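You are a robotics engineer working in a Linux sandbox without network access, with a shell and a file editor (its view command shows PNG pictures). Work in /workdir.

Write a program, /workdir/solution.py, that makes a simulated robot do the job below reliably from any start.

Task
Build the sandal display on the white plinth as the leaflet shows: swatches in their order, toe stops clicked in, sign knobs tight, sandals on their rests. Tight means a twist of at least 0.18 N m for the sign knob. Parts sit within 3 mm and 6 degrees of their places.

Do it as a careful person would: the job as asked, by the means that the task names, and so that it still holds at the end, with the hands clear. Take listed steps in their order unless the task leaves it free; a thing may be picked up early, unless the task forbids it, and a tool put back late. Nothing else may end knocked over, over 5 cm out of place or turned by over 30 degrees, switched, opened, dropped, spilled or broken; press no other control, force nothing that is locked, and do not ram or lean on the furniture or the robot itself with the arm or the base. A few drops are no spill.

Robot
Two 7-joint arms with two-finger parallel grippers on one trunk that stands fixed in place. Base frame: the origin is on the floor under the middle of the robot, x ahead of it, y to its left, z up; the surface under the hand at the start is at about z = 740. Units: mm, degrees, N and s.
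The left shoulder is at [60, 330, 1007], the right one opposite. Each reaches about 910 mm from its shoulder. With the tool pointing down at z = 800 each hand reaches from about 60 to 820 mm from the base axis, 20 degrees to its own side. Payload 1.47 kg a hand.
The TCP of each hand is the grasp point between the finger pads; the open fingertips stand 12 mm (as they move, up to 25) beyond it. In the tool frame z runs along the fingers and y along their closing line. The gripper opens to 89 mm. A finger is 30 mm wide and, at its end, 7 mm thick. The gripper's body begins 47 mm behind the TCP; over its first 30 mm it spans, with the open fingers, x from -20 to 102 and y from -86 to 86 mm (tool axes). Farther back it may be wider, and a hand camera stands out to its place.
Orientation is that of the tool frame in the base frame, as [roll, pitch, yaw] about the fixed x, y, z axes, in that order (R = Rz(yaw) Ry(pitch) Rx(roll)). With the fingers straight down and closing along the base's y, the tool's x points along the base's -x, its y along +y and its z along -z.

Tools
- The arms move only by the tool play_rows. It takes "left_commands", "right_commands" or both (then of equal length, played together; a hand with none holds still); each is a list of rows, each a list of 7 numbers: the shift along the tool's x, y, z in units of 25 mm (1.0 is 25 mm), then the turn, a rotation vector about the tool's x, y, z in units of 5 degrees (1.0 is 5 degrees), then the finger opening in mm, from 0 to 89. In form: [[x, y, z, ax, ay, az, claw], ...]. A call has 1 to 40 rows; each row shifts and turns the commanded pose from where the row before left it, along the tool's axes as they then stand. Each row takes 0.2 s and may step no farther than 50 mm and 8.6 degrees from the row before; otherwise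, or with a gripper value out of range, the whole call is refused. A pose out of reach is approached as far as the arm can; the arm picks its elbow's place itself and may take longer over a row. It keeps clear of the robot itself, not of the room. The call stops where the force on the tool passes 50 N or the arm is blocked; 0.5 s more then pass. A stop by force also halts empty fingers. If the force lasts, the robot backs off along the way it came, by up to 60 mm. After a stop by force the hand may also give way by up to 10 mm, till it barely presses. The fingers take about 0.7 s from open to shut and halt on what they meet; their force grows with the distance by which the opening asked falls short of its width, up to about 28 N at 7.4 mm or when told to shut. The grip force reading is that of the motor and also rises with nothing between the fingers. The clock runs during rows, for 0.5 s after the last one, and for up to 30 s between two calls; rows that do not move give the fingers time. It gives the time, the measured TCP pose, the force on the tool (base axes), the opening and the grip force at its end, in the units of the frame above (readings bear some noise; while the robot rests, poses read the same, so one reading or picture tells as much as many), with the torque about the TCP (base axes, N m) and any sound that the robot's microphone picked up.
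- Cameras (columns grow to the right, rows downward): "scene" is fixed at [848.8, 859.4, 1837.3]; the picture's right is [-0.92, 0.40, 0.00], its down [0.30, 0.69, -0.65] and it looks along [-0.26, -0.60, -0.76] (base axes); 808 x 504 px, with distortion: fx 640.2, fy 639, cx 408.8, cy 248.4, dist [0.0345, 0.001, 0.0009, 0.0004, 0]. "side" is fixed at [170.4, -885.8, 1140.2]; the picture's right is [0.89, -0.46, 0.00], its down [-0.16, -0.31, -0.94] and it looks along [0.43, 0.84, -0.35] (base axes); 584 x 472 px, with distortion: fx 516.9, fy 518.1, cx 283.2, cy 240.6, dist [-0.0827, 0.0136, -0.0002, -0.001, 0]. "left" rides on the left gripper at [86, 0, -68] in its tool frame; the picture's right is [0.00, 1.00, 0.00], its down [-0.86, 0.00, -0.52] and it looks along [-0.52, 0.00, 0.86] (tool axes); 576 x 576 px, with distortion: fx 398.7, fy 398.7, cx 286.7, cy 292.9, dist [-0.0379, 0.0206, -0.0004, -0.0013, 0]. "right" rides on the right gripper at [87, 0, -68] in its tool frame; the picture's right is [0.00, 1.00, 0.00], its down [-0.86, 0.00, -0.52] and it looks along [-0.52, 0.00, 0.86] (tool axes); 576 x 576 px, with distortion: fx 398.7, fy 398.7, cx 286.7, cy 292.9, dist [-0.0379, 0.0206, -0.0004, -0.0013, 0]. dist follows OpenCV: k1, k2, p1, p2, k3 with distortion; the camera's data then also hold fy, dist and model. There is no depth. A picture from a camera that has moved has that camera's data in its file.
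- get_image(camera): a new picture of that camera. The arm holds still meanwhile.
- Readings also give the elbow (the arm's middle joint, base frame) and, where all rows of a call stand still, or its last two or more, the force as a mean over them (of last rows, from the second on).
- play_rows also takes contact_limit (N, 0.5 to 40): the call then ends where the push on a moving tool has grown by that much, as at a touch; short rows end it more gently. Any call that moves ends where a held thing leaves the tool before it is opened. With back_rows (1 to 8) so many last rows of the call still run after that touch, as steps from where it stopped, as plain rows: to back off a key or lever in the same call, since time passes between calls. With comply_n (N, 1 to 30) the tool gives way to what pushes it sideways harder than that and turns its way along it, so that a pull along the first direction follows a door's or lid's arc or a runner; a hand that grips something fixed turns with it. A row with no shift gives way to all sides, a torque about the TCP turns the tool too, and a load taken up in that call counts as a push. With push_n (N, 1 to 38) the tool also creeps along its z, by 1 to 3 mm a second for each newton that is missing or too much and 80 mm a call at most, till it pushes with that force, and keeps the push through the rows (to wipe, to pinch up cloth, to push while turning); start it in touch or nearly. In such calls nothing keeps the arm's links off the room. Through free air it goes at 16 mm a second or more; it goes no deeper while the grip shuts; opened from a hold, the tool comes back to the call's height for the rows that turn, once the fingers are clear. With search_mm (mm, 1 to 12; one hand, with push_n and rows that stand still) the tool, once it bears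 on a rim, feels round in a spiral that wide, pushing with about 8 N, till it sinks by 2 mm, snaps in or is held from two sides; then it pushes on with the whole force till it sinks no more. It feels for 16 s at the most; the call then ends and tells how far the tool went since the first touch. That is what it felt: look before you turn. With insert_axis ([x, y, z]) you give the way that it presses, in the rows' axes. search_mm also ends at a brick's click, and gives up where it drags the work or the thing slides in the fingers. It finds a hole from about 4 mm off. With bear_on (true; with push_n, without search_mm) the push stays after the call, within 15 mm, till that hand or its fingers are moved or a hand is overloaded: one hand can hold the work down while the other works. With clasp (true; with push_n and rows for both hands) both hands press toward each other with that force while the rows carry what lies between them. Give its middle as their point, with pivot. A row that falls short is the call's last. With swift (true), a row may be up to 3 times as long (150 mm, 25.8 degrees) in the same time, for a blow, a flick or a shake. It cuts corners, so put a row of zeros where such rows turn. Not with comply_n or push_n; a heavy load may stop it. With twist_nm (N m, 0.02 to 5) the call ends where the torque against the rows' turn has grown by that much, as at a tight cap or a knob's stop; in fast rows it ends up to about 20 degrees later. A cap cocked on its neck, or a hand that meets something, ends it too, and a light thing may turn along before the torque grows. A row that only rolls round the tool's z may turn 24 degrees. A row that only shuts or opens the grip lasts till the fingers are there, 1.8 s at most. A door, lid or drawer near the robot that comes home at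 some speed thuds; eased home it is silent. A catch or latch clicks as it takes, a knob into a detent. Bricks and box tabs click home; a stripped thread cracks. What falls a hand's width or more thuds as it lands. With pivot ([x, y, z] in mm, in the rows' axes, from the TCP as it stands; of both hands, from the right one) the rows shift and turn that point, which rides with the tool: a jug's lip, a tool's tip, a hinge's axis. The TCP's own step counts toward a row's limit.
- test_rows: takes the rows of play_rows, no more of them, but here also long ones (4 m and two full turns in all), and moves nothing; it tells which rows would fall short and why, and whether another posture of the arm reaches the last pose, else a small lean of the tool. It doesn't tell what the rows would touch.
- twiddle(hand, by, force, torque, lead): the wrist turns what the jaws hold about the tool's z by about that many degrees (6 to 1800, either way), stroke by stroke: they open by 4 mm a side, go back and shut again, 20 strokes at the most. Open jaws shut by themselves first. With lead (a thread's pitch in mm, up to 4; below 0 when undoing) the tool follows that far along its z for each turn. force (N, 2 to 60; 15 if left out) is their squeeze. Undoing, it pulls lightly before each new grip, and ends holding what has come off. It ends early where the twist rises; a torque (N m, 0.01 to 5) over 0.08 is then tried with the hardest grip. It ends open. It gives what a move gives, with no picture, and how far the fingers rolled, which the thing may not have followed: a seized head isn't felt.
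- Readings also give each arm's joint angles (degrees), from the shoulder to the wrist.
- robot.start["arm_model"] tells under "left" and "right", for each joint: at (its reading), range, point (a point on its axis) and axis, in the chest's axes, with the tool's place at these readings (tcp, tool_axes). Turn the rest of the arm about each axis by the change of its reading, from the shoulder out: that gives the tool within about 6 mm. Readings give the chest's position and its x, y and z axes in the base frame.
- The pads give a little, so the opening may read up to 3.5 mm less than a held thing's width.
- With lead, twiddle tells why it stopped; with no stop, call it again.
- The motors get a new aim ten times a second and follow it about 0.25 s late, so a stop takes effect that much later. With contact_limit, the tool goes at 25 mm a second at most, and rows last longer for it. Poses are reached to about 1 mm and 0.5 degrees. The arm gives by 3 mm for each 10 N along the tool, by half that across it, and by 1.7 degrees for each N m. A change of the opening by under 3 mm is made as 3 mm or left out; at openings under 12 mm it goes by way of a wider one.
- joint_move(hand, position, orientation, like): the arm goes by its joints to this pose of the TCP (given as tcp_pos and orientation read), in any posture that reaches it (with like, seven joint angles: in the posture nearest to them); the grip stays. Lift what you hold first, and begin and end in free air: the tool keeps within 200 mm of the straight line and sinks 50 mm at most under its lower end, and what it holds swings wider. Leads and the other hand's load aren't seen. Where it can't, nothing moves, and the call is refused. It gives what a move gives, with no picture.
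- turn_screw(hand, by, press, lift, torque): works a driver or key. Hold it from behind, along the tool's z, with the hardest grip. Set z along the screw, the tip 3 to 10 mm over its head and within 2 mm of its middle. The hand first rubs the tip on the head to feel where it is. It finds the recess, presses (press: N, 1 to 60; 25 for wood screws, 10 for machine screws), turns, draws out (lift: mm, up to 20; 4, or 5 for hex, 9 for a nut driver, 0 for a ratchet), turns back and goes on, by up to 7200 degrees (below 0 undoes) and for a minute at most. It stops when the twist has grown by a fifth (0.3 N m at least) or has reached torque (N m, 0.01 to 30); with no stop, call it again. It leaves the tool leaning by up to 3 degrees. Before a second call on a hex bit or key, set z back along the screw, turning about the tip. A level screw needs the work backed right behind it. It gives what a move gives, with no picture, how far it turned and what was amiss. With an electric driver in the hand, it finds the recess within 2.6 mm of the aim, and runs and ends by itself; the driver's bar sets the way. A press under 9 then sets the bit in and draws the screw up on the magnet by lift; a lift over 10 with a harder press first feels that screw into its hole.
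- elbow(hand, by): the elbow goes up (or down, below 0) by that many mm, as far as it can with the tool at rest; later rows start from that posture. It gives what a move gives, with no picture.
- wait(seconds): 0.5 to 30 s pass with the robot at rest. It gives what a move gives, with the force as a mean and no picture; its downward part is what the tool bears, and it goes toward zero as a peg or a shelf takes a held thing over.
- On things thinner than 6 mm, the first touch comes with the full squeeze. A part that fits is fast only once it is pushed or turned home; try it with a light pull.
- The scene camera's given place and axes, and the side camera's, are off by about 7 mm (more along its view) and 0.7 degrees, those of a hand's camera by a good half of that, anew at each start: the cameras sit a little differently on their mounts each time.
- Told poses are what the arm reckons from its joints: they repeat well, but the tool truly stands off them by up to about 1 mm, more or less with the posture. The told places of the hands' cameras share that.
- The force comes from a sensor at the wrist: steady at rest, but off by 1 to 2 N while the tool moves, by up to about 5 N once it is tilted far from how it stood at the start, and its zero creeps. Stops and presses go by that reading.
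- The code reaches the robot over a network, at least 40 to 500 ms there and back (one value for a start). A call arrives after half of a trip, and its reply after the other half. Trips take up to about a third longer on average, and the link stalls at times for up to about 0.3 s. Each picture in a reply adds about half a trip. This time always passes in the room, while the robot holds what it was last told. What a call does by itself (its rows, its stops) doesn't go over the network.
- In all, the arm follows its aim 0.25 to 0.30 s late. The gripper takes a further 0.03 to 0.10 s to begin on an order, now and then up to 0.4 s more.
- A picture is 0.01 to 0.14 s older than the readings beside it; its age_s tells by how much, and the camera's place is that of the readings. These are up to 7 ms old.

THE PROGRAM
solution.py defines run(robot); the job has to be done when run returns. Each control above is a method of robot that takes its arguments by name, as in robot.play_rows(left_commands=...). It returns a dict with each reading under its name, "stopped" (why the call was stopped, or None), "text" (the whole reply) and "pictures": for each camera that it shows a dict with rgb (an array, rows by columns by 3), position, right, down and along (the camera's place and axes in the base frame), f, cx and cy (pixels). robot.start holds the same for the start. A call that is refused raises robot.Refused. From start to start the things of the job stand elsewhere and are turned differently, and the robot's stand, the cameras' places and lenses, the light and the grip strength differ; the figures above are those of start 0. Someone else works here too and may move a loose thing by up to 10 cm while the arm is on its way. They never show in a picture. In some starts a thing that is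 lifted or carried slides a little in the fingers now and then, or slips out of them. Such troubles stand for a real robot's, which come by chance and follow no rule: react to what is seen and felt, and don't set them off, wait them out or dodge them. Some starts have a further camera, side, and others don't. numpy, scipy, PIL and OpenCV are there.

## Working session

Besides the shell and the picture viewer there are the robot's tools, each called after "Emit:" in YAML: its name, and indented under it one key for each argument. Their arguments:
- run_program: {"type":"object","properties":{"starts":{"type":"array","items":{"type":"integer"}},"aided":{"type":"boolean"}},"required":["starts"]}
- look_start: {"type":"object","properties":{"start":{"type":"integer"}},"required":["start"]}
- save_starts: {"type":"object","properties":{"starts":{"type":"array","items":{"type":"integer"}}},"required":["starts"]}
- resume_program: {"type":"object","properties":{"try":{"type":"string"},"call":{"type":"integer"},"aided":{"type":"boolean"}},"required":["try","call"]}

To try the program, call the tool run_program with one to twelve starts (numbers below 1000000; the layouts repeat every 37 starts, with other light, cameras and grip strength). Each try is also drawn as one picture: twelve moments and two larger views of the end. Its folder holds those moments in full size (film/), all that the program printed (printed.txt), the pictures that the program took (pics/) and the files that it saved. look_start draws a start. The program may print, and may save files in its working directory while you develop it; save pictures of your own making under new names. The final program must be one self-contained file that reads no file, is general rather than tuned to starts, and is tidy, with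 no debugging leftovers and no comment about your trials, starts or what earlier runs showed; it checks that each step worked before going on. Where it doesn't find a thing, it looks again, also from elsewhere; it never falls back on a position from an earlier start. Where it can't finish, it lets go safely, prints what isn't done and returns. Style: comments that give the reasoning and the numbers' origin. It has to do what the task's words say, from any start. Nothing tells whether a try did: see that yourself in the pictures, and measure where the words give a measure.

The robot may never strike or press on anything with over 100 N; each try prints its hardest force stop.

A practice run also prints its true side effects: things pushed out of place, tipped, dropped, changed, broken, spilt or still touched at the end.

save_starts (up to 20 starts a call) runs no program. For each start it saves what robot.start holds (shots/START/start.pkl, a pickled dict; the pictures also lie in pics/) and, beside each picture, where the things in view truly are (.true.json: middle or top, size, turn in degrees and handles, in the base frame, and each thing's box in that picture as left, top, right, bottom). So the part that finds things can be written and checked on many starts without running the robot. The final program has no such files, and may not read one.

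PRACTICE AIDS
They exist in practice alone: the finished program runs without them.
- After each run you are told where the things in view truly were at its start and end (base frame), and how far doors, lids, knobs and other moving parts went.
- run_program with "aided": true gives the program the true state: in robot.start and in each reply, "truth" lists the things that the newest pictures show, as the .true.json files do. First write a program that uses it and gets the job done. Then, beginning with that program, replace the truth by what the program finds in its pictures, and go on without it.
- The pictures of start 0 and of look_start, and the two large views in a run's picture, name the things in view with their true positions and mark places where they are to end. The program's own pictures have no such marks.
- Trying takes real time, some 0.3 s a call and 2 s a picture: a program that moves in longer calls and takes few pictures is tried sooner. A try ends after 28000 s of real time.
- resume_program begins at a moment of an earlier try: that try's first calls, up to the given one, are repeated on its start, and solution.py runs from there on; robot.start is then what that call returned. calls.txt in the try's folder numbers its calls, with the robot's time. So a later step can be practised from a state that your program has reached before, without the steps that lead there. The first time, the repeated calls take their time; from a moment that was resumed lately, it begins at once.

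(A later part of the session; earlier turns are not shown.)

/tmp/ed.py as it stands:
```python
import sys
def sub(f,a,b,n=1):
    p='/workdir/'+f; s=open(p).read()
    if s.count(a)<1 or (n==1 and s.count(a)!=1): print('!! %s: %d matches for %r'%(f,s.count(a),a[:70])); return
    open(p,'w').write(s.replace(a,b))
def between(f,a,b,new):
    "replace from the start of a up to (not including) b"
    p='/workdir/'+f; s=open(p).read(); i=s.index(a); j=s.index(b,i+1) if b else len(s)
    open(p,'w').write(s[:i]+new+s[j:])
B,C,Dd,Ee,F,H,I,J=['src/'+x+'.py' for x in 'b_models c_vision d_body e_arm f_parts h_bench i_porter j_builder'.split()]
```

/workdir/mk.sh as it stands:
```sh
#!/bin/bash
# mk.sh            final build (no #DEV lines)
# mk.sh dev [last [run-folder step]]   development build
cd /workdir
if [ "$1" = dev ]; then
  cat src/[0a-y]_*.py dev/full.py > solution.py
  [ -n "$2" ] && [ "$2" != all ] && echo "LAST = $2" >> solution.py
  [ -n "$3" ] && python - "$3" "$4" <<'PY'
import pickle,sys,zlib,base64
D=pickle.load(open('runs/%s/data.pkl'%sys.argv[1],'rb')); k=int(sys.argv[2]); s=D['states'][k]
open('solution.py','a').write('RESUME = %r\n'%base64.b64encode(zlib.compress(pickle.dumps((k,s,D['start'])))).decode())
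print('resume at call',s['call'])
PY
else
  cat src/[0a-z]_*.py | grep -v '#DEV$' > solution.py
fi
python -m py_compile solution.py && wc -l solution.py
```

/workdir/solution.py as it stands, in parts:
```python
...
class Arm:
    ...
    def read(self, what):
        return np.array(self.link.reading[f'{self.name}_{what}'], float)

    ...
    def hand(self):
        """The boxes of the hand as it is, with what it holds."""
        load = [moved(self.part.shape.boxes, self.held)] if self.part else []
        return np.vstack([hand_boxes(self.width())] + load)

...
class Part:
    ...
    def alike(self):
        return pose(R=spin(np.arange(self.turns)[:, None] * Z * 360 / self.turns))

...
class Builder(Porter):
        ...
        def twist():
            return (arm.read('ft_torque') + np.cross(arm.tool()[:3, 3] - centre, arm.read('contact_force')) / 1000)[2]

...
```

```bash
cd /workdir; cat src/c_vision.py src/d_body.py
```

```text
# ----------------------------------------------------------------------------------------------
# Seeing. A part is placed by pulling its model's edges onto the edges in one or more pictures.
# ----------------------------------------------------------------------------------------------


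class Seat:
    """What is learnt about one hand: its arm's offset, its camera's true seat and colour cast."""

    def __init__(self):
        self.offset, self.mount, self.white = np.zeros(3), np.eye(4), np.ones(3, np.float32)


class View:
    """One picture of a hand camera, with the camera's pose and the part that the fingers hide."""

    def __init__(self, picture, told_tool, opening, seat):
        axes = np.array([picture[key] for key in ('right', 'down', 'along')], float).T
        self.told = pose(picture['position'], Rotation.from_matrix(axes).as_matrix())
        self.told_tool, self.opening, self.seat = told_tool, opening, seat
        self.focal = np.array([picture['f'], picture.get('fy', picture['f'])])
        self.centre = np.array([picture['cx'], picture['cy']])
        self.dist = np.array(picture.get('dist', np.zeros(5)), float)
        self.rgb = cv2.GaussianBlur(np.ascontiguousarray(picture['rgb']), (0, 0), 0.7)
        self.others = np.zeros((0, 5, 3))      # the other arm, where it may be in the way
        self.update()

    def update(self):
        self.tool = shifted(self.told_tool, self.seat.offset)
        self.camera = shifted(self.told, self.seat.offset) @ self.seat.mount
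        self.eye = self.camera[:3, 3]
        self.maps, self.news = {}, None
        self.open = np.ones(self.rgb.shape[:2], np.uint8)
        palm = box((-24, 24), (-53, 53), (-56, -46))
        for points in corners(moved(grown(np.vstack([finger_boxes(self.opening), palm]), 1.0), self.tool)):
            if self.local(points)[:, 2].min() > 15:
                cv2.fillConvexPoly(self.open, cv2.convexHull(self.project(points).round().astype(np.int32)), 0)

    def local(self, points):
        return (points - self.eye) @ self.camera[:3, :3]

    def project(self, points):
        q = self.local(np.asarray(points, float))
        xy = np.clip(q[..., :2] / np.maximum(q[..., 2:], 1.0), -3, 3)
        x, y = xy[..., 0], xy[..., 1]
        k1, k2, p1, p2, k3 = self.dist
        r = np.minimum(x * x + y * y, 1.5)         # the lens model holds only inside the picture
        scale = 1 + r * (k1 + r * (k2 + r * k3))
        return self.centre + self.focal * np.stack([x * scale + 2 * p1 * x * y + p2 * (r + 2 * x * x),
                                                    y * scale + 2 * p2 * x * y + p1 * (r + 2 * y * y)], -1)

    def rays(self, pixels):
        lens = np.array([[self.focal[0], 0, self.centre[0]], [0, self.focal[1], self.centre[1]], [0, 0, 1]])
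        flat = cv2.undistortPoints(np.asarray(pixels, float).reshape(-1, 1, 2), lens, self.dist)[:, 0]
        return unit(np.c_[flat, np.ones(len(flat))] @ self.camera[:3, :3].T)

    def sample(self, image, pixels):
        return cv2.remap(image, pixels.astype(np.float32), None, cv2.INTER_LINEAR, borderMode=cv2.BORDER_REPLICATE)

    def shows(self, points, obstacles=()):
        """Which points lie in the picture, hidden neither by the fingers nor by the boxes."""
        pixels = self.project(points)
        ok = (self.local(points)[:, 2] > 30) & ((pixels > 4) & (pixels < np.array(self.open.shape[::-1]) - 5)).all(1)
        ok[ok] = self.open[pixels[ok, 1].astype(int), pixels[ok, 0].astype(int)] > 0
        for boxes in (obstacles, self.others):
            if len(boxes) and ok.any():
                ok[ok] = ray_lengths(self.eye, points[ok] - self.eye, boxes) > 1
        return ok

    def discounted(self, things, boxes, table, leaflet):
        """The same view, in which edges count little off the table, on the leaflet, and where known
        things (pairs of shape and pose) or the boxes account for them."""
        view, size = copy.copy(self), self.open.shape[::-1]
        rays = self.rays(np.stack(np.meshgrid(*(np.arange(2, pixels, 4) for pixels in size)), -1))
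        to_table, to_leaflet, to_above = (ray_lengths(self.eye, rays, solid) for solid in (table, leaflet, grown(table, (15, 15, 50))))
        on_table = (np.isfinite(to_above) & (to_table <= to_leaflet)).reshape(len(self.open[2::4]), -1)
        view.news = 0.25 + 0.75 * cv2.resize(cv2.erode(on_table.astype(np.float32), np.ones((3, 3))), size)
        ends = corners(np.vstack([boxes, table]))[:, [(a, a | bit) for a in range(8) for bit in (1, 2, 4) if not a & bit]]
        points = np.vstack([np.linspace(a, b, int(np.linalg.norm(b - a) / 2) + 2) for a, b in ends.reshape(-1, 2, 3)])
        pixels = [self.project(points[self.shows(points, grown(np.vstack([boxes, table]), -1.5))])]
        pixels += [visible_edges(shape, T, self, ())[2] for shape, T in things]
        for u, v in np.vstack(pixels).round().astype(int):
            cv2.circle(view.news, (u, v), 3, 0.25, -1)
        return view

    def picture(self):
        if 'picture' not in self.maps:
            self.maps['picture'] = self.rgb.astype(np.float32)
        return self.maps['picture']

    def colour(self, name):
        """For each pixel, from 0 to 1, how well it goes with one of the kit's colours."""
        if name not in self.maps:
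            if len(self.maps) > 3:
                self.maps.clear()              # they take 1.3 MB each and are quickly made anew
            self.maps[name] = colour_map(self.picture() / self.seat.white, name)
        return self.maps[name]


def ramp(value, zero, one):
    return np.clip((value - zero) / (one - zero), 0, 1).astype(np.float32)


def colour_map(rgb, name):
    """The kit's colours lie well apart in u = log(r/g) and w = log(g/b), whatever the exposure.

    The board is at (0.13, 0.26), the racks at (0.23, 0.32), table and plinth at (0, 0)."""
    r, g, b = np.moveaxis(np.log(rgb + 6), 2, 0)
    u, w = r - g, g - b
    if name in ('black', 'white'):
        small = cv2.medianBlur(cv2.resize(g, None, fx=0.125, fy=0.125, interpolation=cv2.INTER_AREA), 3)
        bright = cv2.resize(cv2.blur(cv2.dilate(small, np.ones((17, 17))), (9, 9)), g.shape[::-1])
        if name == 'white':
            return ramp(np.abs(u + w), 0.3, 0.14) * ramp(np.abs(u), 0.16, 0.08) * ramp(g - bright, -1.2, -0.8)
        tint = 0.22 * ramp(g - bright, -1.0, -2.0)           # dark faces take on the board's colour
        return (ramp(g - bright, -0.3, -0.65) * ramp(np.abs(u + w) - 1.5 * tint, 0.3, 0.16)
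                * ramp(np.abs(u) - tint, 0.2, 0.1))
    return {'blue': lambda: ramp(w, -0.13, -0.26) * ramp(u, 0.0, -0.12),
            'teal': lambda: ramp(u, -0.12, -0.28) * ramp(np.abs(w), 0.32, 0.2),
            'green': lambda: ramp(u, 0.0, -0.12) * ramp(w, 0.18, 0.3),
            'red': lambda: ramp(u - w, 0.18, 0.36),
            'yellow': lambda: ramp(w - 2.2 * u, -0.05, 0.2) * ramp(w, 0.42, 0.65) * ramp(u, -0.02, 0.06),
            'brass': lambda: ramp(w - 1.7 * u, 0.05, 0.3) * ramp(w, 0.42, 0.7) * ramp(u, -0.02, 0.06),
            'tan': lambda: ramp(u, 0.27, 0.37) * ramp(w - u, -0.02, 0.1) * ramp(w - 2 * u, 0.15, 0.0),
            'brown': lambda: ramp(u - 0.5 * w, 0.09, 0.15) * ramp(w - u, 0.18, 0.06) * ramp(u - w, 0.36, 0.22),
            }[name]()


def visible_edges(shape, T, view, obstacles):
    """The model's edge points that a view shows, with their pixels and outward normals."""
    eye = apply(inverse(T), view.eye)
    sight = eye - shape.points
    front_a, front_b = ((face * sight).sum(1) > 0 for face in (shape.face_a, shape.face_b))
    outline = front_a ^ front_b
    # A crease is told from the outline only where neither of its faces is seen at a graze.
    square_on = np.minimum((shape.face_a * unit(sight)).sum(1), (shape.face_b * unit(sight)).sum(1)) > 0.15
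    index = np.nonzero(outline | (square_on & shape.sharp))[0]
    for k, piece in enumerate(shape.pieces):
        if piece.planes is not None and len(shape.pieces) > 1:
            depth = shape.points[index] @ piece.planes[:, :3].T + piece.planes[:, 3] + 0.2
            rate = sight[index] @ piece.planes[:, :3].T + 1e-9
            enter = np.where(rate < 0, -depth / rate, 0).max(1)
            leave = np.where(rate > 0, -depth / rate, 1).min(1)
            index = index[(enter >= leave) | (shape.piece[index] == k)]
    index = index[view.shows(apply(T, shape.points[index]), obstacles)]
    points, steps = apply(T, shape.points[index]), shape.steps[index] @ T[:3, :3].T
    pixels = view.project(points)
    along = view.project(points + steps / 2) - view.project(points - steps / 2)
    normals = unit(along[:, ::-1] * (1, -1))
    outward = np.where(shape.mark[index, None], np.cross(shape.steps, shape.face_a)[index],
                       (shape.face_a + shape.face_b)[index])
    flip = ((view.project(points + unit(outward) @ T[:3, :3].T) - pixels) * normals).sum(1) < 0
    normals[flip] *= -1
    return index, points, pixels, normals, np.linalg.norm(along, axis=1), (outline | shape.mark)[index]


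class Match:
    """For each visible edge point of a model, the likeliest edge in the picture within reach."""

    def __init__(self, shape, T, view, obstacles, reach):
        index, self.points, self.pixels, self.normals, length, outline = visible_edges(shape, T, view, obstacles)
        self.index, self.length = index, length * np.where(outline, 1.0, 0.4)
        if not len(index):
            self.offset = self.strength = np.zeros(0)
            self.slope = np.zeros((0, 3))
            return
        span = int(np.ceil(reach)) + 1
        steps = np.arange(-span - 4, span + 5)
        line = self.pixels[:, None] + steps[:, None] * self.normals[:, None]
        beside = self.normals[:, None, ::-1] * (1.3, -1.3)
        rgb = sum(view.sample(view.picture(), line + k * beside) for k in (-1, 0, 1)) / 3

        def at(values, by):
            return values[:, 4 + by:values.shape[1] - 4 + by]

        step = at(rgb, 1) - at(rgb, -1)
        rise = np.linalg.norm(step, axis=2)
        # Contrast relative to the brightness there; the 25 keeps grain in the dark from counting.
        contrast = rise / (np.linalg.norm(at(rgb, 2) + at(rgb, -2), axis=2) / 2 + 25)
        score = contrast ** 2 / (contrast ** 2 + 0.07 ** 2)
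        score[shape.hole[index]] *= step[shape.hole[index]].sum(2) > 0         # holes are darker inside
        for k, piece in enumerate(shape.pieces):
            mine = shape.piece[index] == k
            if piece.colour and mine.any():
                member = view.sample(view.colour(piece.colour), line[mine])
                inside, outside = ((at(member, 2 * s) + at(member, 4 * s)) / 2 for s in (-1, 1))
                score[mine] *= (0.1 + 0.9 * inside) * np.where(outline[mine, None], 1 - 0.7 * outside,
                                                               0.1 + 0.9 * outside)
        if view.news is not None:
            score *= at(view.sample(view.news, line), 0)
        before, here, after = rise[:, :-2], rise[:, 1:-1], rise[:, 2:]
        score = score[:, 1:-1] * (here >= before) * (here > after)
        place = steps[5:-5] + 0.5 * (before - after) / np.minimum(before + after - 2 * here, -1e-6)
        best = np.arange(len(index)), (score * np.exp(-(steps[5:-5] / (reach + 1)) ** 2)).argmax(1)
        self.strength = score[best]
        self.offset = np.where(self.strength > 0, place[best], 0)
        # How many pixels the edge moves along its normal for each mm that the point moves.
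        q, scaled = view.local(self.points), self.normals * view.focal
        slope = np.c_[scaled, -(scaled * q[:, :2]).sum(1) / q[:, 2]] / q[:, 2:]
        self.slope = slope @ view.camera[:3, :3].T

    def weights(self):
        """Neighbouring points err alike, so a view counts as 30 independent ones at most."""
        return self.strength * self.length / max(self.length.sum() / 30, 6.0)

    def by_motion(self, about):
        """Pixels per mm of shift and per degree of turn about a point, in the base frame."""
        return np.c_[self.slope, np.radians(np.cross(self.points - about, self.slope))]

    def support(self, only=slice(None), width=1.2):
        """The length, in pixels, of the model's edges that the picture bears out."""
        return (self.length * self.strength * np.exp(-0.5 * (self.offset / width) ** 2))[only].sum()


def robust_step(J, offsets, weights, prior, drift, scale):
    """Least squares that disregard stray matches, with a prior that pulls drift back to zero."""
    step = np.zeros(J.shape[1])
    for width in (2 * scale, scale, scale):
        w = weights / (1 + ((offsets - J @ step) / width) ** 2) ** 2
        step = np.linalg.solve(J.T @ (J * w[:, None]) + np.diag(prior), J.T @ (w * offsets) - prior * drift)
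    return step


# How far a first guess may be off: mm along and degrees about x, y and z.
ON_SURFACE = np.array([20, 20, 0.02, 0.02, 0.02, 20])
ANY_POSE = np.array([20, 20, 10, 20, 20, 20])
STANDING = np.array([1.2, 1.2, 0.4, 1, 1, 2])              # of a part that has been seen before
IN_A_HAND = np.array([1.5, 1.5, 1.5, 2, 2, 2])


def fit(shape, T, views, obstacles, doubt=ANY_POSE, reaches=(12, 8, 5, 3, 2, 2), axes=np.eye(3)):
    """The pose near T that suits the views, the share of its edges found, and their length."""
    drift, frame = np.zeros(6), np.kron(np.eye(2), axes)
    obstacles = [between(view.eye, apply(T, shape.middle), shape.size.max(), obstacles) for view in views]
    for reach in reaches:
        about = apply(T, shape.middle)
        matches = [Match(shape, T, view, boxes, reach) for view, boxes in zip(views, obstacles)]
        step = robust_step(np.vstack([m.by_motion(about) for m in matches]) @ frame,
                           np.hstack([m.offset for m in matches]), np.hstack([m.weights() for m in matches]),
                           1.0 / np.square(doubt), drift, 0.6 + reach / 3)
        drift += step
        step = frame @ step
        T = shifted(turned(T, spin(step[3:]), about), step[:3])
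    matches = [Match(shape, T, view, boxes, 2) for view, boxes in zip(views, obstacles)]
    length = sum(m.length.sum() for m in matches)
    return T, sum(m.support() for m in matches) / (length + 20), length


def between(eye, point, size, boxes):
    """Those of the boxes that may hide something of this size at the point."""
    if not len(boxes):
        return boxes
    z = unit(point - eye)
    x = unit(np.cross(z, X if abs(z[0]) < 0.9 else Y))
    half = size / 2 + 20
    beam = box((-half, half), (-half, half), (0, np.linalg.norm(point - eye) + half),
               pose(eye, np.c_[x, np.cross(z, x), z]))
    return grown(boxes[box_gaps(np.repeat(beam, len(boxes), 0), boxes) < 0], -0.8)


def find_plinth(plinth, views, height):
    """Coarse pose of the plinth: a pale rectangle with a rim of warm-coloured board round it.

    Floor and table can pass for that, so the wells and sockets must be seen in it as well."""
    guesses, cell = [], 3.0
    u, v = np.meshgrid(np.arange(100, 1000, cell), np.arange(-500, 500, cell), indexing='ij')
    for yaw in range(-12, 13, 3):
        frame = pose((0, 0, height), spin(Z * yaw))
        points = apply(frame, np.c_[u.ravel(), v.ravel(), np.zeros(u.size)])
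        total, seen = np.zeros(u.shape), np.zeros(u.shape)
        for view in views:
            rgb = view.sample(view.picture(), view.project(points).reshape(*u.shape, 2)) + 6
            shown = view.shows(points).reshape(u.shape)
            total += np.log(rgb[..., 0] / rgb[..., 2]) * shown
            seen += shown

        def band(x, y, at=(0, 0)):
            size = (int(y / cell) | 1, int(x / cell) | 1)
            sums = [np.roll(cv2.blur(a, size), [-round(s / cell) for s in at], (0, 1)) for a in (total, seen)]
            return np.where(sums[1] > 0.3, sums[0] / (sums[1] + 1e-6), np.nan)

        inside = band(300, 280)
        rims = [band(9, 280, (s * 163, 0)) for s in (1, -1)] + [band(300, 9, (0, s * 153)) for s in (1, -1)]
        contrast = np.nan_to_num(np.array(rims) - inside)
        score = (contrast.mean(0) + contrast.min(0)) / 2
        for _ in range(3):
            i, j = np.unravel_index(score.argmax(), score.shape)
            guesses.append((score[i, j], frame @ pose((u[i, j], v[i, j], 0))))
            score[np.hypot(u - u[i, j], v - v[i, j]) < 60] = 0
    tried = []
    for _, guess in sorted(guesses, key=lambda entry: -entry[0]):
        if len(tried) < 5 and all(np.linalg.norm((guess - T)[:3, 3]) > 40 for T in tried):
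            tried.append(guess)
            for view in views:
                T = fit(plinth, guess, [view], (), (20, 20, 10, 1, 1, 5), (20, 12, 8, 5, 3, 2))[0]
                match = Match(plinth, T, view, (), 2)
                holes = plinth.hole[match.index]
                if match.support(only=holes) > max(150, 0.35 * match.length[holes].sum()):
                    return pose((*T[:2, 3], height), spin(Z * yaw_of(T)))
    return None


def calibrate(plinth, kit, views, obstacles, height_known):
    """Fit the plinth's pose and the seats of the cameras that took the views, all together.

    Returns the pose and, for each view, the share of the plinth's edges that was found."""
    seats = list({id(view.seat): view.seat for view in views}.values())
    # The plinth lies level. As stated, a camera's seat is off by some 4 mm and 0.4 degrees and
    # an arm by about 1 mm. Turning hands tell all of these apart, except for the height.
    free = 0.01 if height_known else 1.0
    doubt = np.array([30, 30, 10 * free, 0.05, 0.05, 5] + [6, 6, 6, 0.6, 0.6, 0.6, 1, 1, free] * len(seats))
    drift = np.zeros(len(doubt))
    for reach in (5, 3, 2, 2) if height_known else (22, 16, 12, 8, 5, 3, 2):
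        matches = [Match(plinth, kit, view, grown(moved(obstacles, kit), -0.8), reach) for view in views]
        rows = []
        for view, match in zip(views, matches):
            J, at = np.zeros((len(match.offset), len(doubt))), 6 + 9 * seats.index(view.seat)
            J[:, :6] = match.by_motion(kit[:3, 3])
            J[:, at:at + 6] = -match.by_motion(view.eye) @ np.kron(np.eye(2), view.camera[:3, :3])
            J[:, at + 6:at + 9] = -match.slope
            rows.append(J)
        step = robust_step(np.vstack(rows), np.hstack([m.offset for m in matches]),
                           np.hstack([m.weights() for m in matches]), 1.0 / doubt ** 2, drift, 0.8 + reach / 3)
        drift += step
        kit = pose(kit[:3, 3] + step[:3], spin(step[3:6]) @ kit[:3, :3])
        for seat, change in zip(seats, step[6:].reshape(-1, 9)):
            seat.mount = seat.mount @ pose(change[:3], spin(change[3:6]))
            seat.offset = seat.offset + change[6:]
        for view in views:
            view.update()
    return kit, [m.support() / (m.length.sum() + 20) for m in matches]


def white_of(views, kit):
    """A camera's colour cast, from the plinth's white top."""
    grid = np.mgrid[-100:101:10, -90:91:10, 0:1].reshape(3, -1).T
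    points = apply(kit, grid)
    rgb = np.vstack([view.sample(view.picture(), view.project(points)[None])[0, view.shows(points)] for view in views])
    rgb = rgb[rgb.max(1) <= max(245, np.percentile(rgb.max(1), 20))]          # clipped pixels have no cast
    return np.median(rgb / rgb[:, 1:2], axis=0).astype(np.float32)

# ----------------------------------------------------------------------------------------------
# The robot's body, as boxes in the tool frame (z along the fingers, x toward the hand camera).
# ----------------------------------------------------------------------------------------------

DOWN = np.diag([1.0, -1.0, -1.0])
CAMERA = pose((86.5, 0, -68), np.array([[0, 1, 0], [-0.855, 0, -0.518], [-0.518, 0, 0.855]]).T)
UPPER_ARM, FOREARM = 297.7, 351.2            # from the joint positions in robot.start['arm_model']
WRIST_BACK, WRIST_OFFSET = 247.0, 76.0

# The stated outline of the hand, grown by 3 to 5 mm: palm, motor housing, plug, camera, wrist.
HAND_BOXES = np.vstack([box((-30, 30), (-53, 53), (-90, -45)), box((-41, 41), (-53, 53), (-150, -90)),
                        box((-61, -30), (-20, 20), (-126, -79)), box((68, 111), (-26, 26), (-110, -58)),
                        box((30, 105), (-22, 22), (-165, -95)), box((-46, 46), (-46, 46), (-300, -150))])


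def fingertip(opening):
    """How far the fingertips stand beyond the TCP; they swing outward as the fingers shut."""
    return np.interp(opening, (0, 12, 26, 40, 60, 89), (24.5, 25.4, 25.3, 24.4, 21.2, 12.5))


def finger_boxes(opening, other=None):
    """Per finger: the thin end of the pad, its thick part, and two boxes round the links.

    With another opening, the boxes cover the fingers' whole way between the two."""
    narrow, wide = sorted((opening, opening if other is None else other))
    tip, inner, gap = max(fingertip(narrow), fingertip(wide)), narrow / 2, wide / 2
    knuckle = np.interp(wide, (0, 26, 55, 89), (52, 62, 73, 84)) + 2
    parts = (((-15, 15), (inner, gap + 7), (tip - 13, tip)), ((-15, 15), (inner, gap + 13.5), (tip - 46, tip - 13)),
             ((-11, 11), (inner, gap + 31), (tip - 58, tip - 38)), ((-11, 11), (0, knuckle), (-90, tip - 54)))
    return np.vstack([box(x, np.multiply(y, side), z) for side in (1, -1) for x, y, z in parts])


def hand_boxes(opening, other=None):
    return np.vstack([HAND_BOXES, finger_boxes(opening, other)])


def backed(tool, mm):
    """The tool drawn back along its fingers."""
    return shifted(tool, -mm * tool[..., :3, 2])


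def tool_axes(heading, lean=0.0, roll=0.0):
    """Fingers down with the camera toward heading; lean swings the fingers toward the camera."""
    heading, lean, roll = (np.asarray(a, float)[..., None] for a in np.broadcast_arrays(heading, lean, roll))
    return spin(Z * heading) @ spin(Y * -lean) @ spin(X * roll) @ DOWN


def heading_and_tilt(R):
    """A tool orientation as a heading about the vertical followed by one tilt (a rotation vector)."""
    tilt = swing(-Z, R[..., :3, 2])
    return yaw_of(spin(-tilt) @ R[..., :3, :3]), tilt


class Posture:
    """Where an arm would be, elbow up, for a stack of tool poses.

    The arm picks its own elbow, so this only ranks poses; test_rows has the last word."""

    def __init__(self, shoulder, tools):
        x, z = tools[:, :3, 0], tools[:, :3, 2]
        flange = tools[:, :3, 3] - WRIST_BACK * z
        out = unit((flange - shoulder) * (1, 1, 0))
        left = np.cross(Z, out)
        forearm = unit(out - 0.6 * Z)
        for _ in range(2):
            hinge = np.cross(forearm, z)
            hinge = hinge * np.sign((hinge * left).sum(1, keepdims=True) + 1e-9) + 0.3 * left
            offset = unit(np.cross(z, hinge))
            self.hinge = np.cross(offset, z)
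            self.wrist = flange - WRIST_OFFSET * offset
            self.stretch = np.linalg.norm(self.wrist - shoulder, axis=1)
            line = unit(self.wrist - shoulder)
            up = unit(Z - line * line[:, 2:])
            along = (UPPER_ARM ** 2 - FOREARM ** 2 + self.stretch ** 2) / (2 * self.stretch)
            rise = np.sqrt(np.maximum(UPPER_ARM ** 2 - along ** 2, 0))
            self.elbow = shoulder + line * along[:, None] + up * rise[:, None]
            forearm = unit(self.wrist - self.elbow - up * 77.5)      # its axis passes over the elbow
        self.bend = angle(forearm, z) * np.sign((np.cross(forearm, z) * left).sum(1))
        self.span = np.linalg.norm((self.wrist - shoulder)[:, :2], axis=1)
        self.roll = np.degrees(np.arctan2(-(np.cross(offset, x) * z).sum(1), (offset * x).sum(1)))

    def strain(self):
        """0 for an easy pose, about 1 at the edge of what the arm can do, inf beyond it."""
        strain = (ramp(self.stretch, 600, 645) + ramp(self.span, 260, 170) + ramp(np.abs(self.roll), 140, 180)
                  + ramp(self.bend, 115, 150) + 0.4 * ramp(np.abs(self.bend), 20, 0))
        return np.where((self.stretch > 644) | (self.span < 150), np.inf, strain)

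    def boxes(self):
        return forearm_boxes(self.elbow, self.wrist, self.hinge)


class Chain:
    """An arm's seven joints, as robot.start describes them."""

    def __init__(self, model, chest):
        self.zero, self.points = np.array(model['at']), apply(chest, model['point'])
        self.axes = np.array(model['axis']) @ chest[:3, :3].T
        self.tool = chest @ pose(model['tcp'], Rotation.from_matrix(np.transpose(model['tool_axes'])).as_matrix())

    def at(self, angles):
        """The joints' points and axes, and the tool's pose."""
        turns = pose(self.points, spin(self.axes * (angles - self.zero)[:, None])) @ pose(-self.points)
        motions = np.array(list(itertools.accumulate(turns, np.matmul)))
        points, axes = (np.einsum('nij,nj->ni', motions[:, :3, :3], v) for v in (self.points, self.axes))
        return points + motions[:, :3, 3], axes, motions[-1] @ self.tool

    def forearms(self, angles, rows):
        """The forearm's box now and after each row. The arm follows rows with the least motion of its joints."""
        points, axes, tool = self.at(angles)
        goal, joints = tool, [(points[3], points[5], axes[5])]
        for row in np.array(rows):
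            for _ in range(2):
                goal = goal @ pose(12.5 * row[:3], spin(2.5 * row[3:6]))
                # A turn counts as the way of a point 200 mm off; the damping is for a stretched arm.
                miss = np.r_[(goal - tool)[:3, 3], 200 * np.radians(spin_of(goal[:3, :3] @ tool[:3, :3].T))]
                rates = np.c_[np.cross(axes, tool[:3, 3] - points), 200 * axes]
                angles = angles + np.degrees(rates @ np.linalg.solve(rates.T @ rates + 25 * np.eye(6), miss))
                points, axes, tool = self.at(angles)
            joints.append((points[3], points[5], axes[5]))
        return forearm_boxes(*np.swapaxes(joints, 0, 1))


def forearm_boxes(elbows, wrists, hinges):
    """The forearm is 44 mm in radius, and wider along the wrist's hinge, which it holds from one side."""
    return limb_boxes(elbows, wrists, (78, 44), hinges)


def limb_boxes(a, b, half, across=None):
    """One box for each pair of joints a, b, round the link between them, with two half widths."""
    z = unit(b - a)
    x = unit(np.cross(z, Z + 1e-3 * X if across is None else np.cross(across, z)))
    half = np.c_[np.tile(half, (len(a), 1)), np.linalg.norm(b - a, axis=1) / 2 + 0.8 * half[1]]
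    return np.stack([(a + b) / 2, half, x, np.cross(z, x), z], axis=1)
```

```bash
cd /workdir; cat src/f_parts.py
```

```text
# ----------------------------------------------------------------------------------------------
# The parts: how each can lie, how it can be gripped, and how it is found.
# ----------------------------------------------------------------------------------------------


class Grip:
    """A tool pose in a part's frame, the width between the pads, and a cost in seconds.

    A rough grip does not hold the part square, so it serves only to fetch it, as it lies, to a better place."""

    def __init__(self, tool, width, cost, rough=False):
        self.tool, self.width, self.cost, self.rough = tool, width, cost, rough


def grips(width, patch, tips, angles, frame=np.eye(4), cost=0.0):
    """Grips that close along a frame's y on a patch, given by its half width along x and its range along z.

    tips are the x and the z that the middle of the fingertips' edge may have. At angle 0 the
    fingers come down the frame's z. Only what lies 2 mm inside the pads' rim counts as held."""
    x, z = np.meshgrid(np.linspace(-patch[0], patch[0], 9), np.linspace(*patch[1], 25))
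    points, out = np.c_[x.ravel(), np.zeros(x.size), z.ravel()], []
    for turn, x, z in itertools.product(angles, *tips):
        axes = tool_axes(0, turn)
        across, _, along = ((points - (x, 0, z)) @ axes).T
        share = np.mean((np.abs(across) < 13) & (along < -2) & (along > -36))
        if share > 0.11:
            tool = frame @ pose((x, 0, z) - fingertip(width) * axes[:, 2], axes)
            out.append(Grip(tool, width, cost + 0.08 * abs(turn) + 0.15 * abs(x) + 3 * max(0.45 / share - 1, 0) ** 2))
    return out


def both_ways(width, patch, tips, angles, frame, cost=0.0):
    """The same grips with the camera on either side."""
    return [grip for turn in (0, 180) for grip in grips(width, patch, tips, angles, frame @ pose(R=spin(Z * turn)), cost)]


def clear_grips(holds, shape):
    """Those of some equally wide grips to which the hand can come without running into the part itself."""
    tools, hand = np.array([grip.tool for grip in holds]), hand_boxes(holds[0].width + 6)
    gaps = np.min([clearance(moved(hand, backed(tools, mm)), shape.boxes) for mm in (0, 20)], axis=0)
    return [grip for grip, gap in zip(holds, gaps) if gap > 0.5]


def flipped(shape, turn):
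    """The motion that turns a part about the middle of its main box."""
    return turned(np.eye(4), spin(turn), shape.boxes[0, 0])


class Part:
    def __init__(self, name, shape, colour, holds, lies, turns=1, doubles=(), proof=0.38):
        """lies are the turns that lay it down from upright. It is alike in so many turns about
        its z (24 stands for a round part), and nearly alike when turned into one of its doubles.
        It counts as seen where the pictures bear out the share proof of its edges."""
        self.name, self.shape, self.colour, self.turns, self.proof = name, shape, colour, turns, proof
        holds = [grip for width in {grip.width for grip in holds}
                 for grip in clear_grips([grip for grip in holds if grip.width == width], shape)]
        self.grips, self.rough_grips = ([grip for grip in holds if grip.rough == rough] for rough in (False, True))
        self.lies = [spin(turn) for turn in lies]
        self.doubles = [flipped(shape, turn) for turn in doubles]
        self.stands = shape.size.max() < 60 and shape.size.min() > 19      # by itself, on a flat top
        self.straight = shape.boxes[0, 1].max() > 25                       # has long, straight edges
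        self.play = (1.5, 1.5, 0.1, 0.1, 0.1, 1)       # how far it may be shifted and turned in its seat
        self.pose = None
        self.sure = False                      # whether it has been seen there from close by
        self.lost_at = None                    # where to begin a search
        self.seats = []                        # poses that it may have slid back into when it fell

    def boxes(self):
        return moved(self.shape.boxes, self.pose)

    def middle(self):
        return apply(self.pose, self.shape.middle)

    def alike(self):
        return pose(R=spin(np.arange(self.turns)[:, None] * Z * 360 / self.turns))

    def miss(self, target):
        """How far it is from a pose: mm at its middle, and degrees."""
        off = np.linalg.norm(self.middle() - apply(target, self.shape.middle))
        if self.turns == 24:
            return off, angle(self.pose[:3, 2], target[:3, 2])
        return off, np.linalg.norm(spin_of((inverse(self.pose) @ target @ self.alike())[:, :3, :3]), axis=1).min()

    def tilt(self):
        return angle(self.pose[:3, 2], Z)

    def lose(self, at, seats=()):
        self.pose, self.sure, self.lost_at, self.seats = None, False, at, list(seats)

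    def evidence(self, T, views, obstacles):
        """Pixels of edge that speak for a pose, less those that are missing.

        Each view is fitted by itself, so that the cameras' own small errors do not count."""
        total = 0.0
        for view in views:
            own = fit(self.shape, T, [view], obstacles, (2, 2, 2, 4, 4, 4), (4, 3, 2, 2))[0]
            match = Match(self.shape, own, view, grown(obstacles, -0.8), 2)
            total += match.support(width=0.7) - 0.35 * match.length.sum()
            if self.name == 'sign':
                total += 500 * lettering(own, view, obstacles)
        return total


def lettering(T, view, obstacles):
    """Correlation of the sign's face with the ink of its words, which both faces bear alike."""
    ink = np.array(list('16545627844326645652002863237524736857620155563773353666459636664694496443795862'), float)
    face = np.sign(apply(inverse(T), view.eye)[0])
    y, z = np.meshgrid(np.linspace(-98.75, 98.75, len(ink)) * face, np.arange(20, 37, 2))
    points = apply(T, np.stack([np.full(y.shape, 7 * face), y, z], -1))
    shown = view.shows(points[4], obstacles)
    if shown.sum() < 40 or abs(unit(view.eye - points[4, 40]) @ T[:3, 0]) < 0.3:
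        return 0.0
    return np.corrcoef(view.sample(view.picture(), view.project(points))[..., 0].mean(0)[shown], ink[shown])[0, 1]


UP, OVER = (0, 0, 0), (0, 180, 0)
ACROSS = pose(R=spin(Z * 90))
SLANTS = (0, 10, -10, 20, -20, 30, -30, 38, -38, 45, -45, 55, -55)
ALL_ROUND = SLANTS + (180,) + tuple(sign * turn for turn in (5, 15, 70, 90, 102, 112, 125, 135, 145) for sign in (1, -1))
OFF_CENTRE = (0, 6, -6, 10.5, -10.5)


def rolled(diameter, top):
    """Rough grips for a round part so close to a pole that the hand must lean past it sideways.

    The lower fingertip meets its side 8 mm up, clear of the floor, and the other pad its upper rim."""
    holds = []
    for roll, lean, x in itertools.product((10, -10, 15, -15, 20, -20), (0, 5, -5, 10, -10, 20, -20), OFF_CENTRE):
        axes = tool_axes(0, lean, roll)
        lower = axes[:, 1] * -np.sign(axes[2, 1])
        width = diameter * abs(lower[1]) - (top - 8) * lower[2]
        tips = (x, np.sign(lower[1]) * diameter / 2, 8) - lower * width / 2
        holds.append(Grip(pose(tips - fingertip(width) * axes[:, 2], axes), round(2 * width) / 2,
                          10 + 0.3 * abs(roll) + 0.15 * abs(x), rough=True))
    return holds


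def askew(shape, leans):
    """Rough grips for a round part that lies close to something: the pads take it at any angle to its axis."""
    radius, holds = shape.size[0] / 2, []
    for turn, lean in itertools.product((20, -20, 40, -40, 65, -65, 90), leans):
        frame = pose(shape.middle, spin(Y * -90) @ spin(Z * turn))
        width = np.ceil(np.ptp(apply(inverse(frame), shape.vertices)[:, 1]) + 0.5)
        tips = (0, 7, -7), np.add((2, 4.5), 15 * abs(np.sin(np.radians(lean))) - radius)
        holds += both_ways(width, (6, (-radius / 2, radius / 2)), tips, (lean,), frame, 12)
    return [Grip(grip.tool, grip.width, grip.cost, rough=True) for grip in holds]


def swatch(colour):
    shape, side = swatch_shape(colour), (0, (1.3, 19.5))
    holds = grips(26, side, (OFF_CENTRE, (6, 10, 12.7, 14.5)), ALL_ROUND)
    holds += rolled(26, 19.5) + askew(shape, (0, 20, -20, 38, -38))
    return Part(f'{colour} swatch', shape, colour, holds, [UP, (0, 27, 0), (0, 90, 0)], 24, [OVER])


def holder():
    patch, tips = (12, (0, 26)), (OFF_CENTRE, (6, 10.5, 13, 17))
    holds = grips(24, patch, tips, ALL_ROUND, ACROSS) + grips(50, patch, tips, ALL_ROUND, cost=1.5)
    holds += [grip for turn in (0, 180) for grip in both_ways(
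        26, (13, (-12, 12)), ((0,), (-8, -3)), SLANTS[:9], pose((0, 0, 13), spin(Z * turn) @ spin(Y * 90)) @ ACROSS, 6)]
    return Part('ticket holder', holder_shape(), 'black', holds, [UP, (0, 90, 0), (90, 0, 0)], 2,
                [(0, 90, 0), (0, 180, 0), (0, 270, 0)])


def ticket():
    holds = both_ways(2, (13, (28, 42)), ((0,), (26,)), SLANTS[:7], ACROSS)
    return Part('ticket', ticket_shape(), 'yellow', holds, [(0, 90, 0)])


def from_the_floor(width, patch, heights, angles):
    """Grips for a bar that lies on its side: the fingertips' lower corner stops 2 mm short of the floor."""
    return [grip for turn, side in itertools.product(angles, (1, -1)) for grip in grips(
        width, patch, ((side * (width / 2 - 2 - 15 * abs(np.cos(np.radians(turn)))),), heights), (side * turn,))]


def crosswise(width, heights):
    return [grip for z in heights for grip in from_the_floor(width, (width / 2, (z - 10, z + 10)), (z,), (90, 78, 102))]


def post(name, height):
    patch = (8, (height - 20, height))
    holds = grips(16, patch, ((0, 5, -5), (height - 20, height - 14)), SLANTS)
    holds += from_the_floor(16, patch, (height - 20, height - 14), (45, 55, 65, 72))
    return Part(name, post_shape(height), None, holds + crosswise(16, (5, height / 2, height - 5)), [(0, 90, 0)], 4, [OVER])


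def rest(name):
    """It is taken across its plate; on its side by the plate's faces, and on its back by the boss."""
    holds = [grip for x, cost in ((7, 0), (-20, 2), (30, 2), (-55, 8), (62, 8)) for grip in both_ways(
        54, (13, (-8, 0)), ((0,), (-11,)), SLANTS[:9], pose((x, 0, rest_top(x))), cost)]
    for x, roll in itertools.product((-80, -40, 40, 75), (90, -90)):
        frame = pose((x, 0, rest_top(x) - 4), spin(Y * -REST_SLOPE) @ spin(X * roll))
        holds += both_ways(8, (13, (10, 27)), ((0,), (6,)), SLANTS[:7], frame, 12)
    for frame in (pose(R=spin(OVER)), pose(R=spin(OVER)) @ ACROSS):
        holds += both_ways(31, (13, (-14, 0)), ((0,), (-12,)), SLANTS[:7], frame, 12)
    return Part(name, rest_shape(), 'brown', holds, [(0, -1, 0), (0, 20, 0), (90, 0, 0), (-90, 0, 0), (0, 189, 0)])


def stop(name):
    side = (0, (0, 20))
    holds = grips(12.7, side, ((0, 3, -3, 6, -6), (7, 11, 13)), SLANTS) + askew(stop_shape(), (0,))
    holds += from_the_floor(12.7, side, (0, 2, 4, 6, 9, 14, 17), (38, 45, 55, 65, 78, 90))
    return Part(name, stop_shape(), 'brass', holds, [(0, 90, 0)], 24, [OVER], proof=0.46)


def pole(name):
    holds = [grip for z, cost in ((110, 0), (85, 2), (60, 6)) for grip in grips(
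        12, (6, (z, z + 20)), ((0, 3, -3, 6, -6), (z,)), SLANTS[5:] + (65, -65), cost=cost)]
    holds += [grip for z in (110, 85) for grip in from_the_floor(12, (6, (z + 4, z + 20)), (z,), (45, 55, 65))]
    return Part(name, pole_shape(), None, holds + crosswise(12, (10, 40, 70, 100, 124)), [(0, 90, 0)], 4, [OVER])


def sign():
    """It is taken by its faces, or by its long edges where it lies flat."""
    holds = []
    for y in (0, 25, -25, 50, -50, 75, -75):
        holds += grips(14, (13, (34, 56)), ((0,), (32, 38, 44)), SLANTS + (50, -50, 62, -62), pose((0, y, 0)) @ ACROSS,
                       (y / 30) ** 2)
        holds += both_ways(56, (13, (-7, 7)), ((0,), (-4, 0)), SLANTS[:9], pose((0, y, 28), spin(Y * 90)) @ ACROSS,
                           15 + (y / 30) ** 2)
    return Part('sign', sign_shape(), 'teal', holds, [UP, (0, 90, 0)], 2, [OVER])


def knob(name):
    rim = (0, (6, 20))
    holds = grips(27, rim, (OFF_CENTRE, (6.5, 10, 13)), ALL_ROUND)
    holds += rolled(27, 20) + askew(knob_shape(), (0, 20, -20, 38, -38))
    return Part(name, knob_shape(), 'black', holds, [UP, (0, 45, 0), (0, 90, 0), OVER], 24, proof=0.27)


def sandal(name, side):
    holds = both_ways(51, (13, (0, 14)), ((0,), (3, 7)), SLANTS[:9], sandal_waist(side))
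    return Part(name, sandal_shape(side), 'tan', holds, [UP])


def guesses(part, views, kit, area, count, heights):
    """Resting poses, at these heights over the table, whose footprints cover the part's colour in the views."""
    cell = 3.0
    x, y = np.meshgrid(np.arange(*area[0], cell), np.arange(*area[1], cell), indexing='ij')
    floor, found = floor_height(x, y), []
    compact = part.shape.size.max() < 60
    for lie, height in itertools.product(part.lies, heights):
        body = (corners(part.shape.boxes).reshape(-1, 3) - part.shape.middle) @ lie.T
        points = apply(kit, np.stack([x, y, floor + height - body[:, 2].min()], -1))
        votes, seen = np.zeros(x.shape, np.float32), np.full(x.shape, 0.3, np.float32)
        for view in views:
            shown = view.shows(points.reshape(-1, 3)).reshape(x.shape)
            votes += view.sample(view.colour(part.colour), view.project(points)) * shown
            seen += shown
        votes /= seen
        for yaw in range(0, 360 // part.turns if abs(lie[2, 2]) > 0.999 else 360, 45 if compact else 10):
            reach = int(np.linalg.norm(body[:, :2], axis=1).max() / cell) + 5
            outline = (body @ spin(Z * yaw).T)[:, 1::-1] / cell + reach
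            inside = np.zeros((2 * reach + 1,) * 2, np.uint8)
            cv2.fillConvexPoly(inside, cv2.convexHull(outline.round().astype(np.int32)), 1)
            around = cv2.dilate(inside, np.ones((7, 7))) - inside
            kernel = inside / inside.sum() - 0.6 * around / around.sum()
            score = cv2.filter2D(votes, -1, kernel, borderType=cv2.BORDER_CONSTANT)
            for _ in range(count):
                i, j = np.unravel_index(score.argmax(), score.shape)
                found.append((score[i, j], pose(points[i, j], kit[:3, :3] @ spin(Z * yaw) @ lie) @ pose(-part.shape.middle)))
                score[np.hypot(x - x[i, j], y - y[i, j]) < 28] = 0
    found.sort(key=lambda entry: -entry[0])
    return [T for score, T in found[:(250 if compact else 14) * count] if score > max(0.1, 0.35 * found[0][0])]


def straight_edges(views, colour, shortest, longest):
    """The two ends of each straight edge in space that at least three of the views agree on."""
    finder, rays, found = cv2.createLineSegmentDetector(), [], [np.zeros((0, 2, 3))]
    for view in views:
        images = [view.rgb[..., 0], view.rgb[..., 2]] + ([view.colour(colour) * 90] if colour else [])
        ends = [finder.detect(image.astype(np.uint8))[0] for image in images]
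        ends = np.vstack([lines for lines in ends if lines is not None]).reshape(-1, 2, 2)
        ends = ends[(np.linalg.norm(ends[:, 0] - ends[:, 1], axis=1) > 18)
                    & (view.sample(view.news, np.linspace(ends[:, 0], ends[:, 1], 9)).mean(0) > 0.5)]
        rays.append(view.rays(ends).reshape(-1, 2, 3))

    def overlap(ends, view, segments):
        """How much of each edge and each segment coincide along the segment, as the view has them."""
        toward = unit(ends - view.eye) - segments[:, None, 0]
        along = segments[:, 1] - segments[:, 0]
        low, high = np.moveaxis(np.sort((toward * along[:, None]).sum(-1) / (along ** 2).sum(1)[:, None], axis=-1), -1, 0)
        return (np.minimum(high, 1) - np.maximum(low, 0)) / (np.maximum(high, 1) - np.minimum(low, 0))

    planes = [unit(np.cross(ends[:, 0], ends[:, 1])) for ends in rays]
    for a, b in itertools.combinations(range(len(views)), 2):
        depth = ((views[b].eye - views[a].eye) @ planes[b].T)[:, None] / np.einsum('nek,mk->nme', rays[a], planes[b])
        ends = views[a].eye + depth[..., None] * rays[a][:, None]
        length = np.linalg.norm(ends[..., 0, :] - ends[..., 1, :], axis=-1)
        ends = ends[(length > shortest) & (length < longest) & (depth.min(-1) > 60) & (depth.max(-1) < 800)
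                    & (np.abs(planes[a] @ planes[b].T) < 0.99) & (overlap(ends, views[b], rays[b]) > 0.45)]
        agreed = np.zeros(len(ends), bool)
        for c in set(range(len(views))) - {a, b}:
            off = np.abs(unit(ends - views[c].eye) @ planes[c].T).max(1) * views[c].focal[0]
            agreed |= ((off < 6) & (overlap(ends[:, None], views[c], rays[c]) > 0.25)).any(1)
        found.append(ends[agreed])
    return np.vstack(found)


def poses_on_edges(part, views, kit, area):
    """Poses, however tilted, that lay a long edge of the part's main box on a straight edge in the views."""
    middle, half, *axes = part.shape.boxes[0]
    frame = pose(middle, np.roll(axes, 2 - half.argmax(), axis=0).T)           # its z runs along the long edges
    across, length = np.roll(half, 2 - half.argmax())[:2], 2 * half.max()
    edges = straight_edges(views, part.colour, 0.35 * length, 1.15 * length)
    x, y, z = apply(inverse(kit), edges.mean(1)).T
    edges = edges[(x > area[0][0]) & (x < area[0][1]) & (y > area[1][0]) & (y < area[1][1]) & (z < 200)]
    along = np.vstack([edges[:, 1] - edges[:, 0], edges[:, 0] - edges[:, 1]])
    level = unit(np.cross(Z, along) + 1e-6 * Y)
    lines = pose(np.tile(edges.mean(1), (2, 1)), np.stack([np.cross(level, unit(along)), level, unit(along)], -1))
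    spare = np.maximum(length - np.linalg.norm(along, axis=1), 0)[:, None] / 2 * Z
    return np.concatenate([lines @ pose(R=spin(Z * roll)) @ pose((*(across * corner), 0) + end * spare) @ inverse(frame)
                           for roll in range(0, 360 // part.turns, 30) for end in (1, -1)
                           for corner in itertools.product((1, -1), repeat=2)])


def poses_on_end(kit, area):
    """A bar that drops foot first may stay standing anywhere."""
    x, y, yaw = np.mgrid[area[0][0]:area[0][1]:4, area[1][0]:area[1][1]:4, 0:90:30].reshape(3, -1)
    return kit @ pose(np.c_[x, y, floor_height(x, y)], spin(yaw[:, None] * Z))


def likeliest(part, poses, views, obstacles):
    """Of many poses, a few distinct ones whose edges run most like the pictures' edges there."""
    shape, score = part.shape, np.zeros(len(poses))
    points, steps = (values[shape.sharp][::max(1, shape.sharp.sum() // 70)] for values in (shape.points, shape.steps))
    for view in views:
        blue = np.log(view.picture()[..., 2] + 20)
        gx, gy = cv2.Sobel(blue, -1, 1, 0), cv2.Sobel(blue, -1, 0, 1)
        # Directions at twice their angle, so that an edge counts alike whichever side is the brighter.
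        grain = np.dstack([gy * gy - gx * gx, -2 * gx * gy]) / (np.hypot(gx, gy) + 0.3)[..., None] ** 2
        grain = cv2.GaussianBlur(grain, (0, 0), 2) * (view.news * view.open)[..., None]
        grain[[0, -1]] = grain[:, [0, -1]] = 0
        for at in range(0, len(poses), 3000):
            some = poses[at:at + 3000]
            here, ahead, inner = (view.project(p @ np.swapaxes(some[:, :3, :3], 1, 2) + some[:, None, :3, 3])
                                  for p in (points, points + steps, 0.7 * points + 0.3 * shape.middle))
            u, v = np.moveaxis(unit(ahead - here), -1, 0)
            score[at:at + 3000] += (view.sample(grain, here) * np.dstack([u * u - v * v, 2 * u * v])).sum(2).mean(1)
            if part.colour:
                score[at:at + 3000] += 0.5 * view.sample(view.colour(part.colour), inner).mean(1)
    poses, kept = poses[np.argsort(-score)[:6000]], []
    poses = poses[clearance(moved(grown(shape.boxes, -4), poses), obstacles, 1) > 0]
    while len(poses) and len(kept) < 45:
        kept.append(poses[0])
        apart = (poses - poses[0])[:, :3] @ np.c_[shape.vertices, np.ones(len(shape.vertices))].T
        poses = poses[np.abs(apart).max((1, 2)) > 7]
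    return kept


def sightings(part, views, kit, obstacles, area, count, fallen=False):
    """Distinct places where the part may be, as (share of its edges found, pose), the best first.

    A fallen part may lean on anything; that search needs discounted views."""
    def fitted(T, reaches):
        point = apply(T, part.shape.middle)
        near = sorted((view for view in views if view.shows(point[None])[0]),
                      key=lambda view: np.linalg.norm(view.eye - point))[:4]
        if not near:
            return 0.0, T
        scale = max(1.0, 350 / np.linalg.norm(near[0].eye - point))
        T, share, length = fit(part.shape, T, near, obstacles, ANY_POSE if fallen else (20, 20, 3, 12, 12, 20),
                               (scale * reaches[0],) + reaches)
        # Little of an outline proves little, and nothing stands in the table or hangs in the air.
        low = apply(inverse(kit) @ T, part.shape.vertices)
        over = (low[:, 2] - floor_height(low[:, 0], low[:, 1])).min()
        share *= min(1.0, length / 200) * ramp(over, -12, -3) * (1.0 if fallen else ramp(over, 45, 25))
        if fallen:
            share *= ramp(clearance(moved(part.shape.boxes, T)[None], obstacles)[0], 14, 6)
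            share *= ramp(np.mean([view.shows(apply(T, part.shape.points)).mean() for view in near]), 0.3, 0.7)
        return share, T

    def distinct(entries, each):
        kept = []
        for share, T in sorted(entries, key=lambda entry: -entry[0]):
            point = apply(T, part.shape.middle)
            if share > 0.15 and sum(np.linalg.norm(apply(other, part.shape.middle) - point) < 15 for _, other in kept) < each:
                kept.append((share, T))
        return kept

    poses = guesses(part, views, kit, area, count, (0, 18, 36) if fallen else (0,)) if part.colour else []
    if fallen and part.straight:
        poses += likeliest(part, poses_on_edges(part, views, kit, area), views, obstacles)
        if not part.colour:
            poses += likeliest(part, poses_on_end(kit, area), views, obstacles)[:15]
    rough = distinct([fitted(T, (7, 3)) for T in poses], 4)
    # It may also stand tilted, with one side on the board's edge.
    tilted = [shifted(turned(T, spin(tilt), apply(T, part.shape.middle)), 4 * Z)
              for _, T in rough[:4 * count] for tilt in ring(18, 0, count=4)]
    rough = distinct(rough + [fitted(T, (7, 3)) for T in tilted], 4)
    return distinct([fitted(T, (3, 2, 2)) for _, T in rough[:6 * count]], 1)
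```

```bash
cd /workdir; cat > src/0_head.py <<'EOF'
"""Builds the sandal display on the white plinth, in the leaflet's order.

The program knows the kit's shapes, but not where anything stands. It finds the plinth with the
hand cameras and learns from it how these truly sit, surveys the board, and reads the order of the
swatches from the leaflet. Then every part goes the same way:

  1. Its model's edges are fitted to close pictures, which gives its pose to under a millimetre.
  2. An arm and a grip are chosen that suit both where it lies and where it goes. If there are none,
     it is set down on the way and gripped anew, or passed to the other hand.
  3. Just before the grip, and again over the seat, a picture shows whether it has been moved or has slid.
  4. It is lowered by touch, let go, and looked at in its place.

Whatever goes wrong in between raises Trouble; the part is then put back or searched for, and tried again.
A toe stop counts as in when its snap is heard, and a knob as tight when the wrist reads the twist.

Lengths are in mm, angles in degrees and forces in N. Costs, by which choices are ranked, are in seconds.
"""
EOF
cat > /tmp/e.py <<'EOF'
exec(open('/tmp/ed.py').read())
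sub(F,'''    """Correlation of the sign's face with the ink of its words, which both faces bear alike."""
''','''    """Correlation of the sign's face with the ink of its words, which both faces bear alike.

    The digits tell how much ink the line of words has in each of 80 columns, 2.5 mm apart."""
''')
EOF
python /tmp/e.py; ./mk.sh; awk '{ if (length($0)>125) n++; if (length($0)>120) m++ } END {print m, n}' solution.py; awk 'length($0)>128 {print FNR": "length($0)}' solution.py | head -40; python -m pyflakes solution.py 2>&1 | head; cat /tmp/m1.txt /tmp/m2.txt | grep -v stroke | cut -c1-150
```

```text
37 15
511: 135
2180: 133
2263: 135
2270: 131
2695: 129
2698: 133
2739: 132
2750: 137
2843: 143
python3.13: No module named pyflakesSorry: IndentationError: expected an indented block after 'except' statement on line 2570 (solution.py, line 2571)
```

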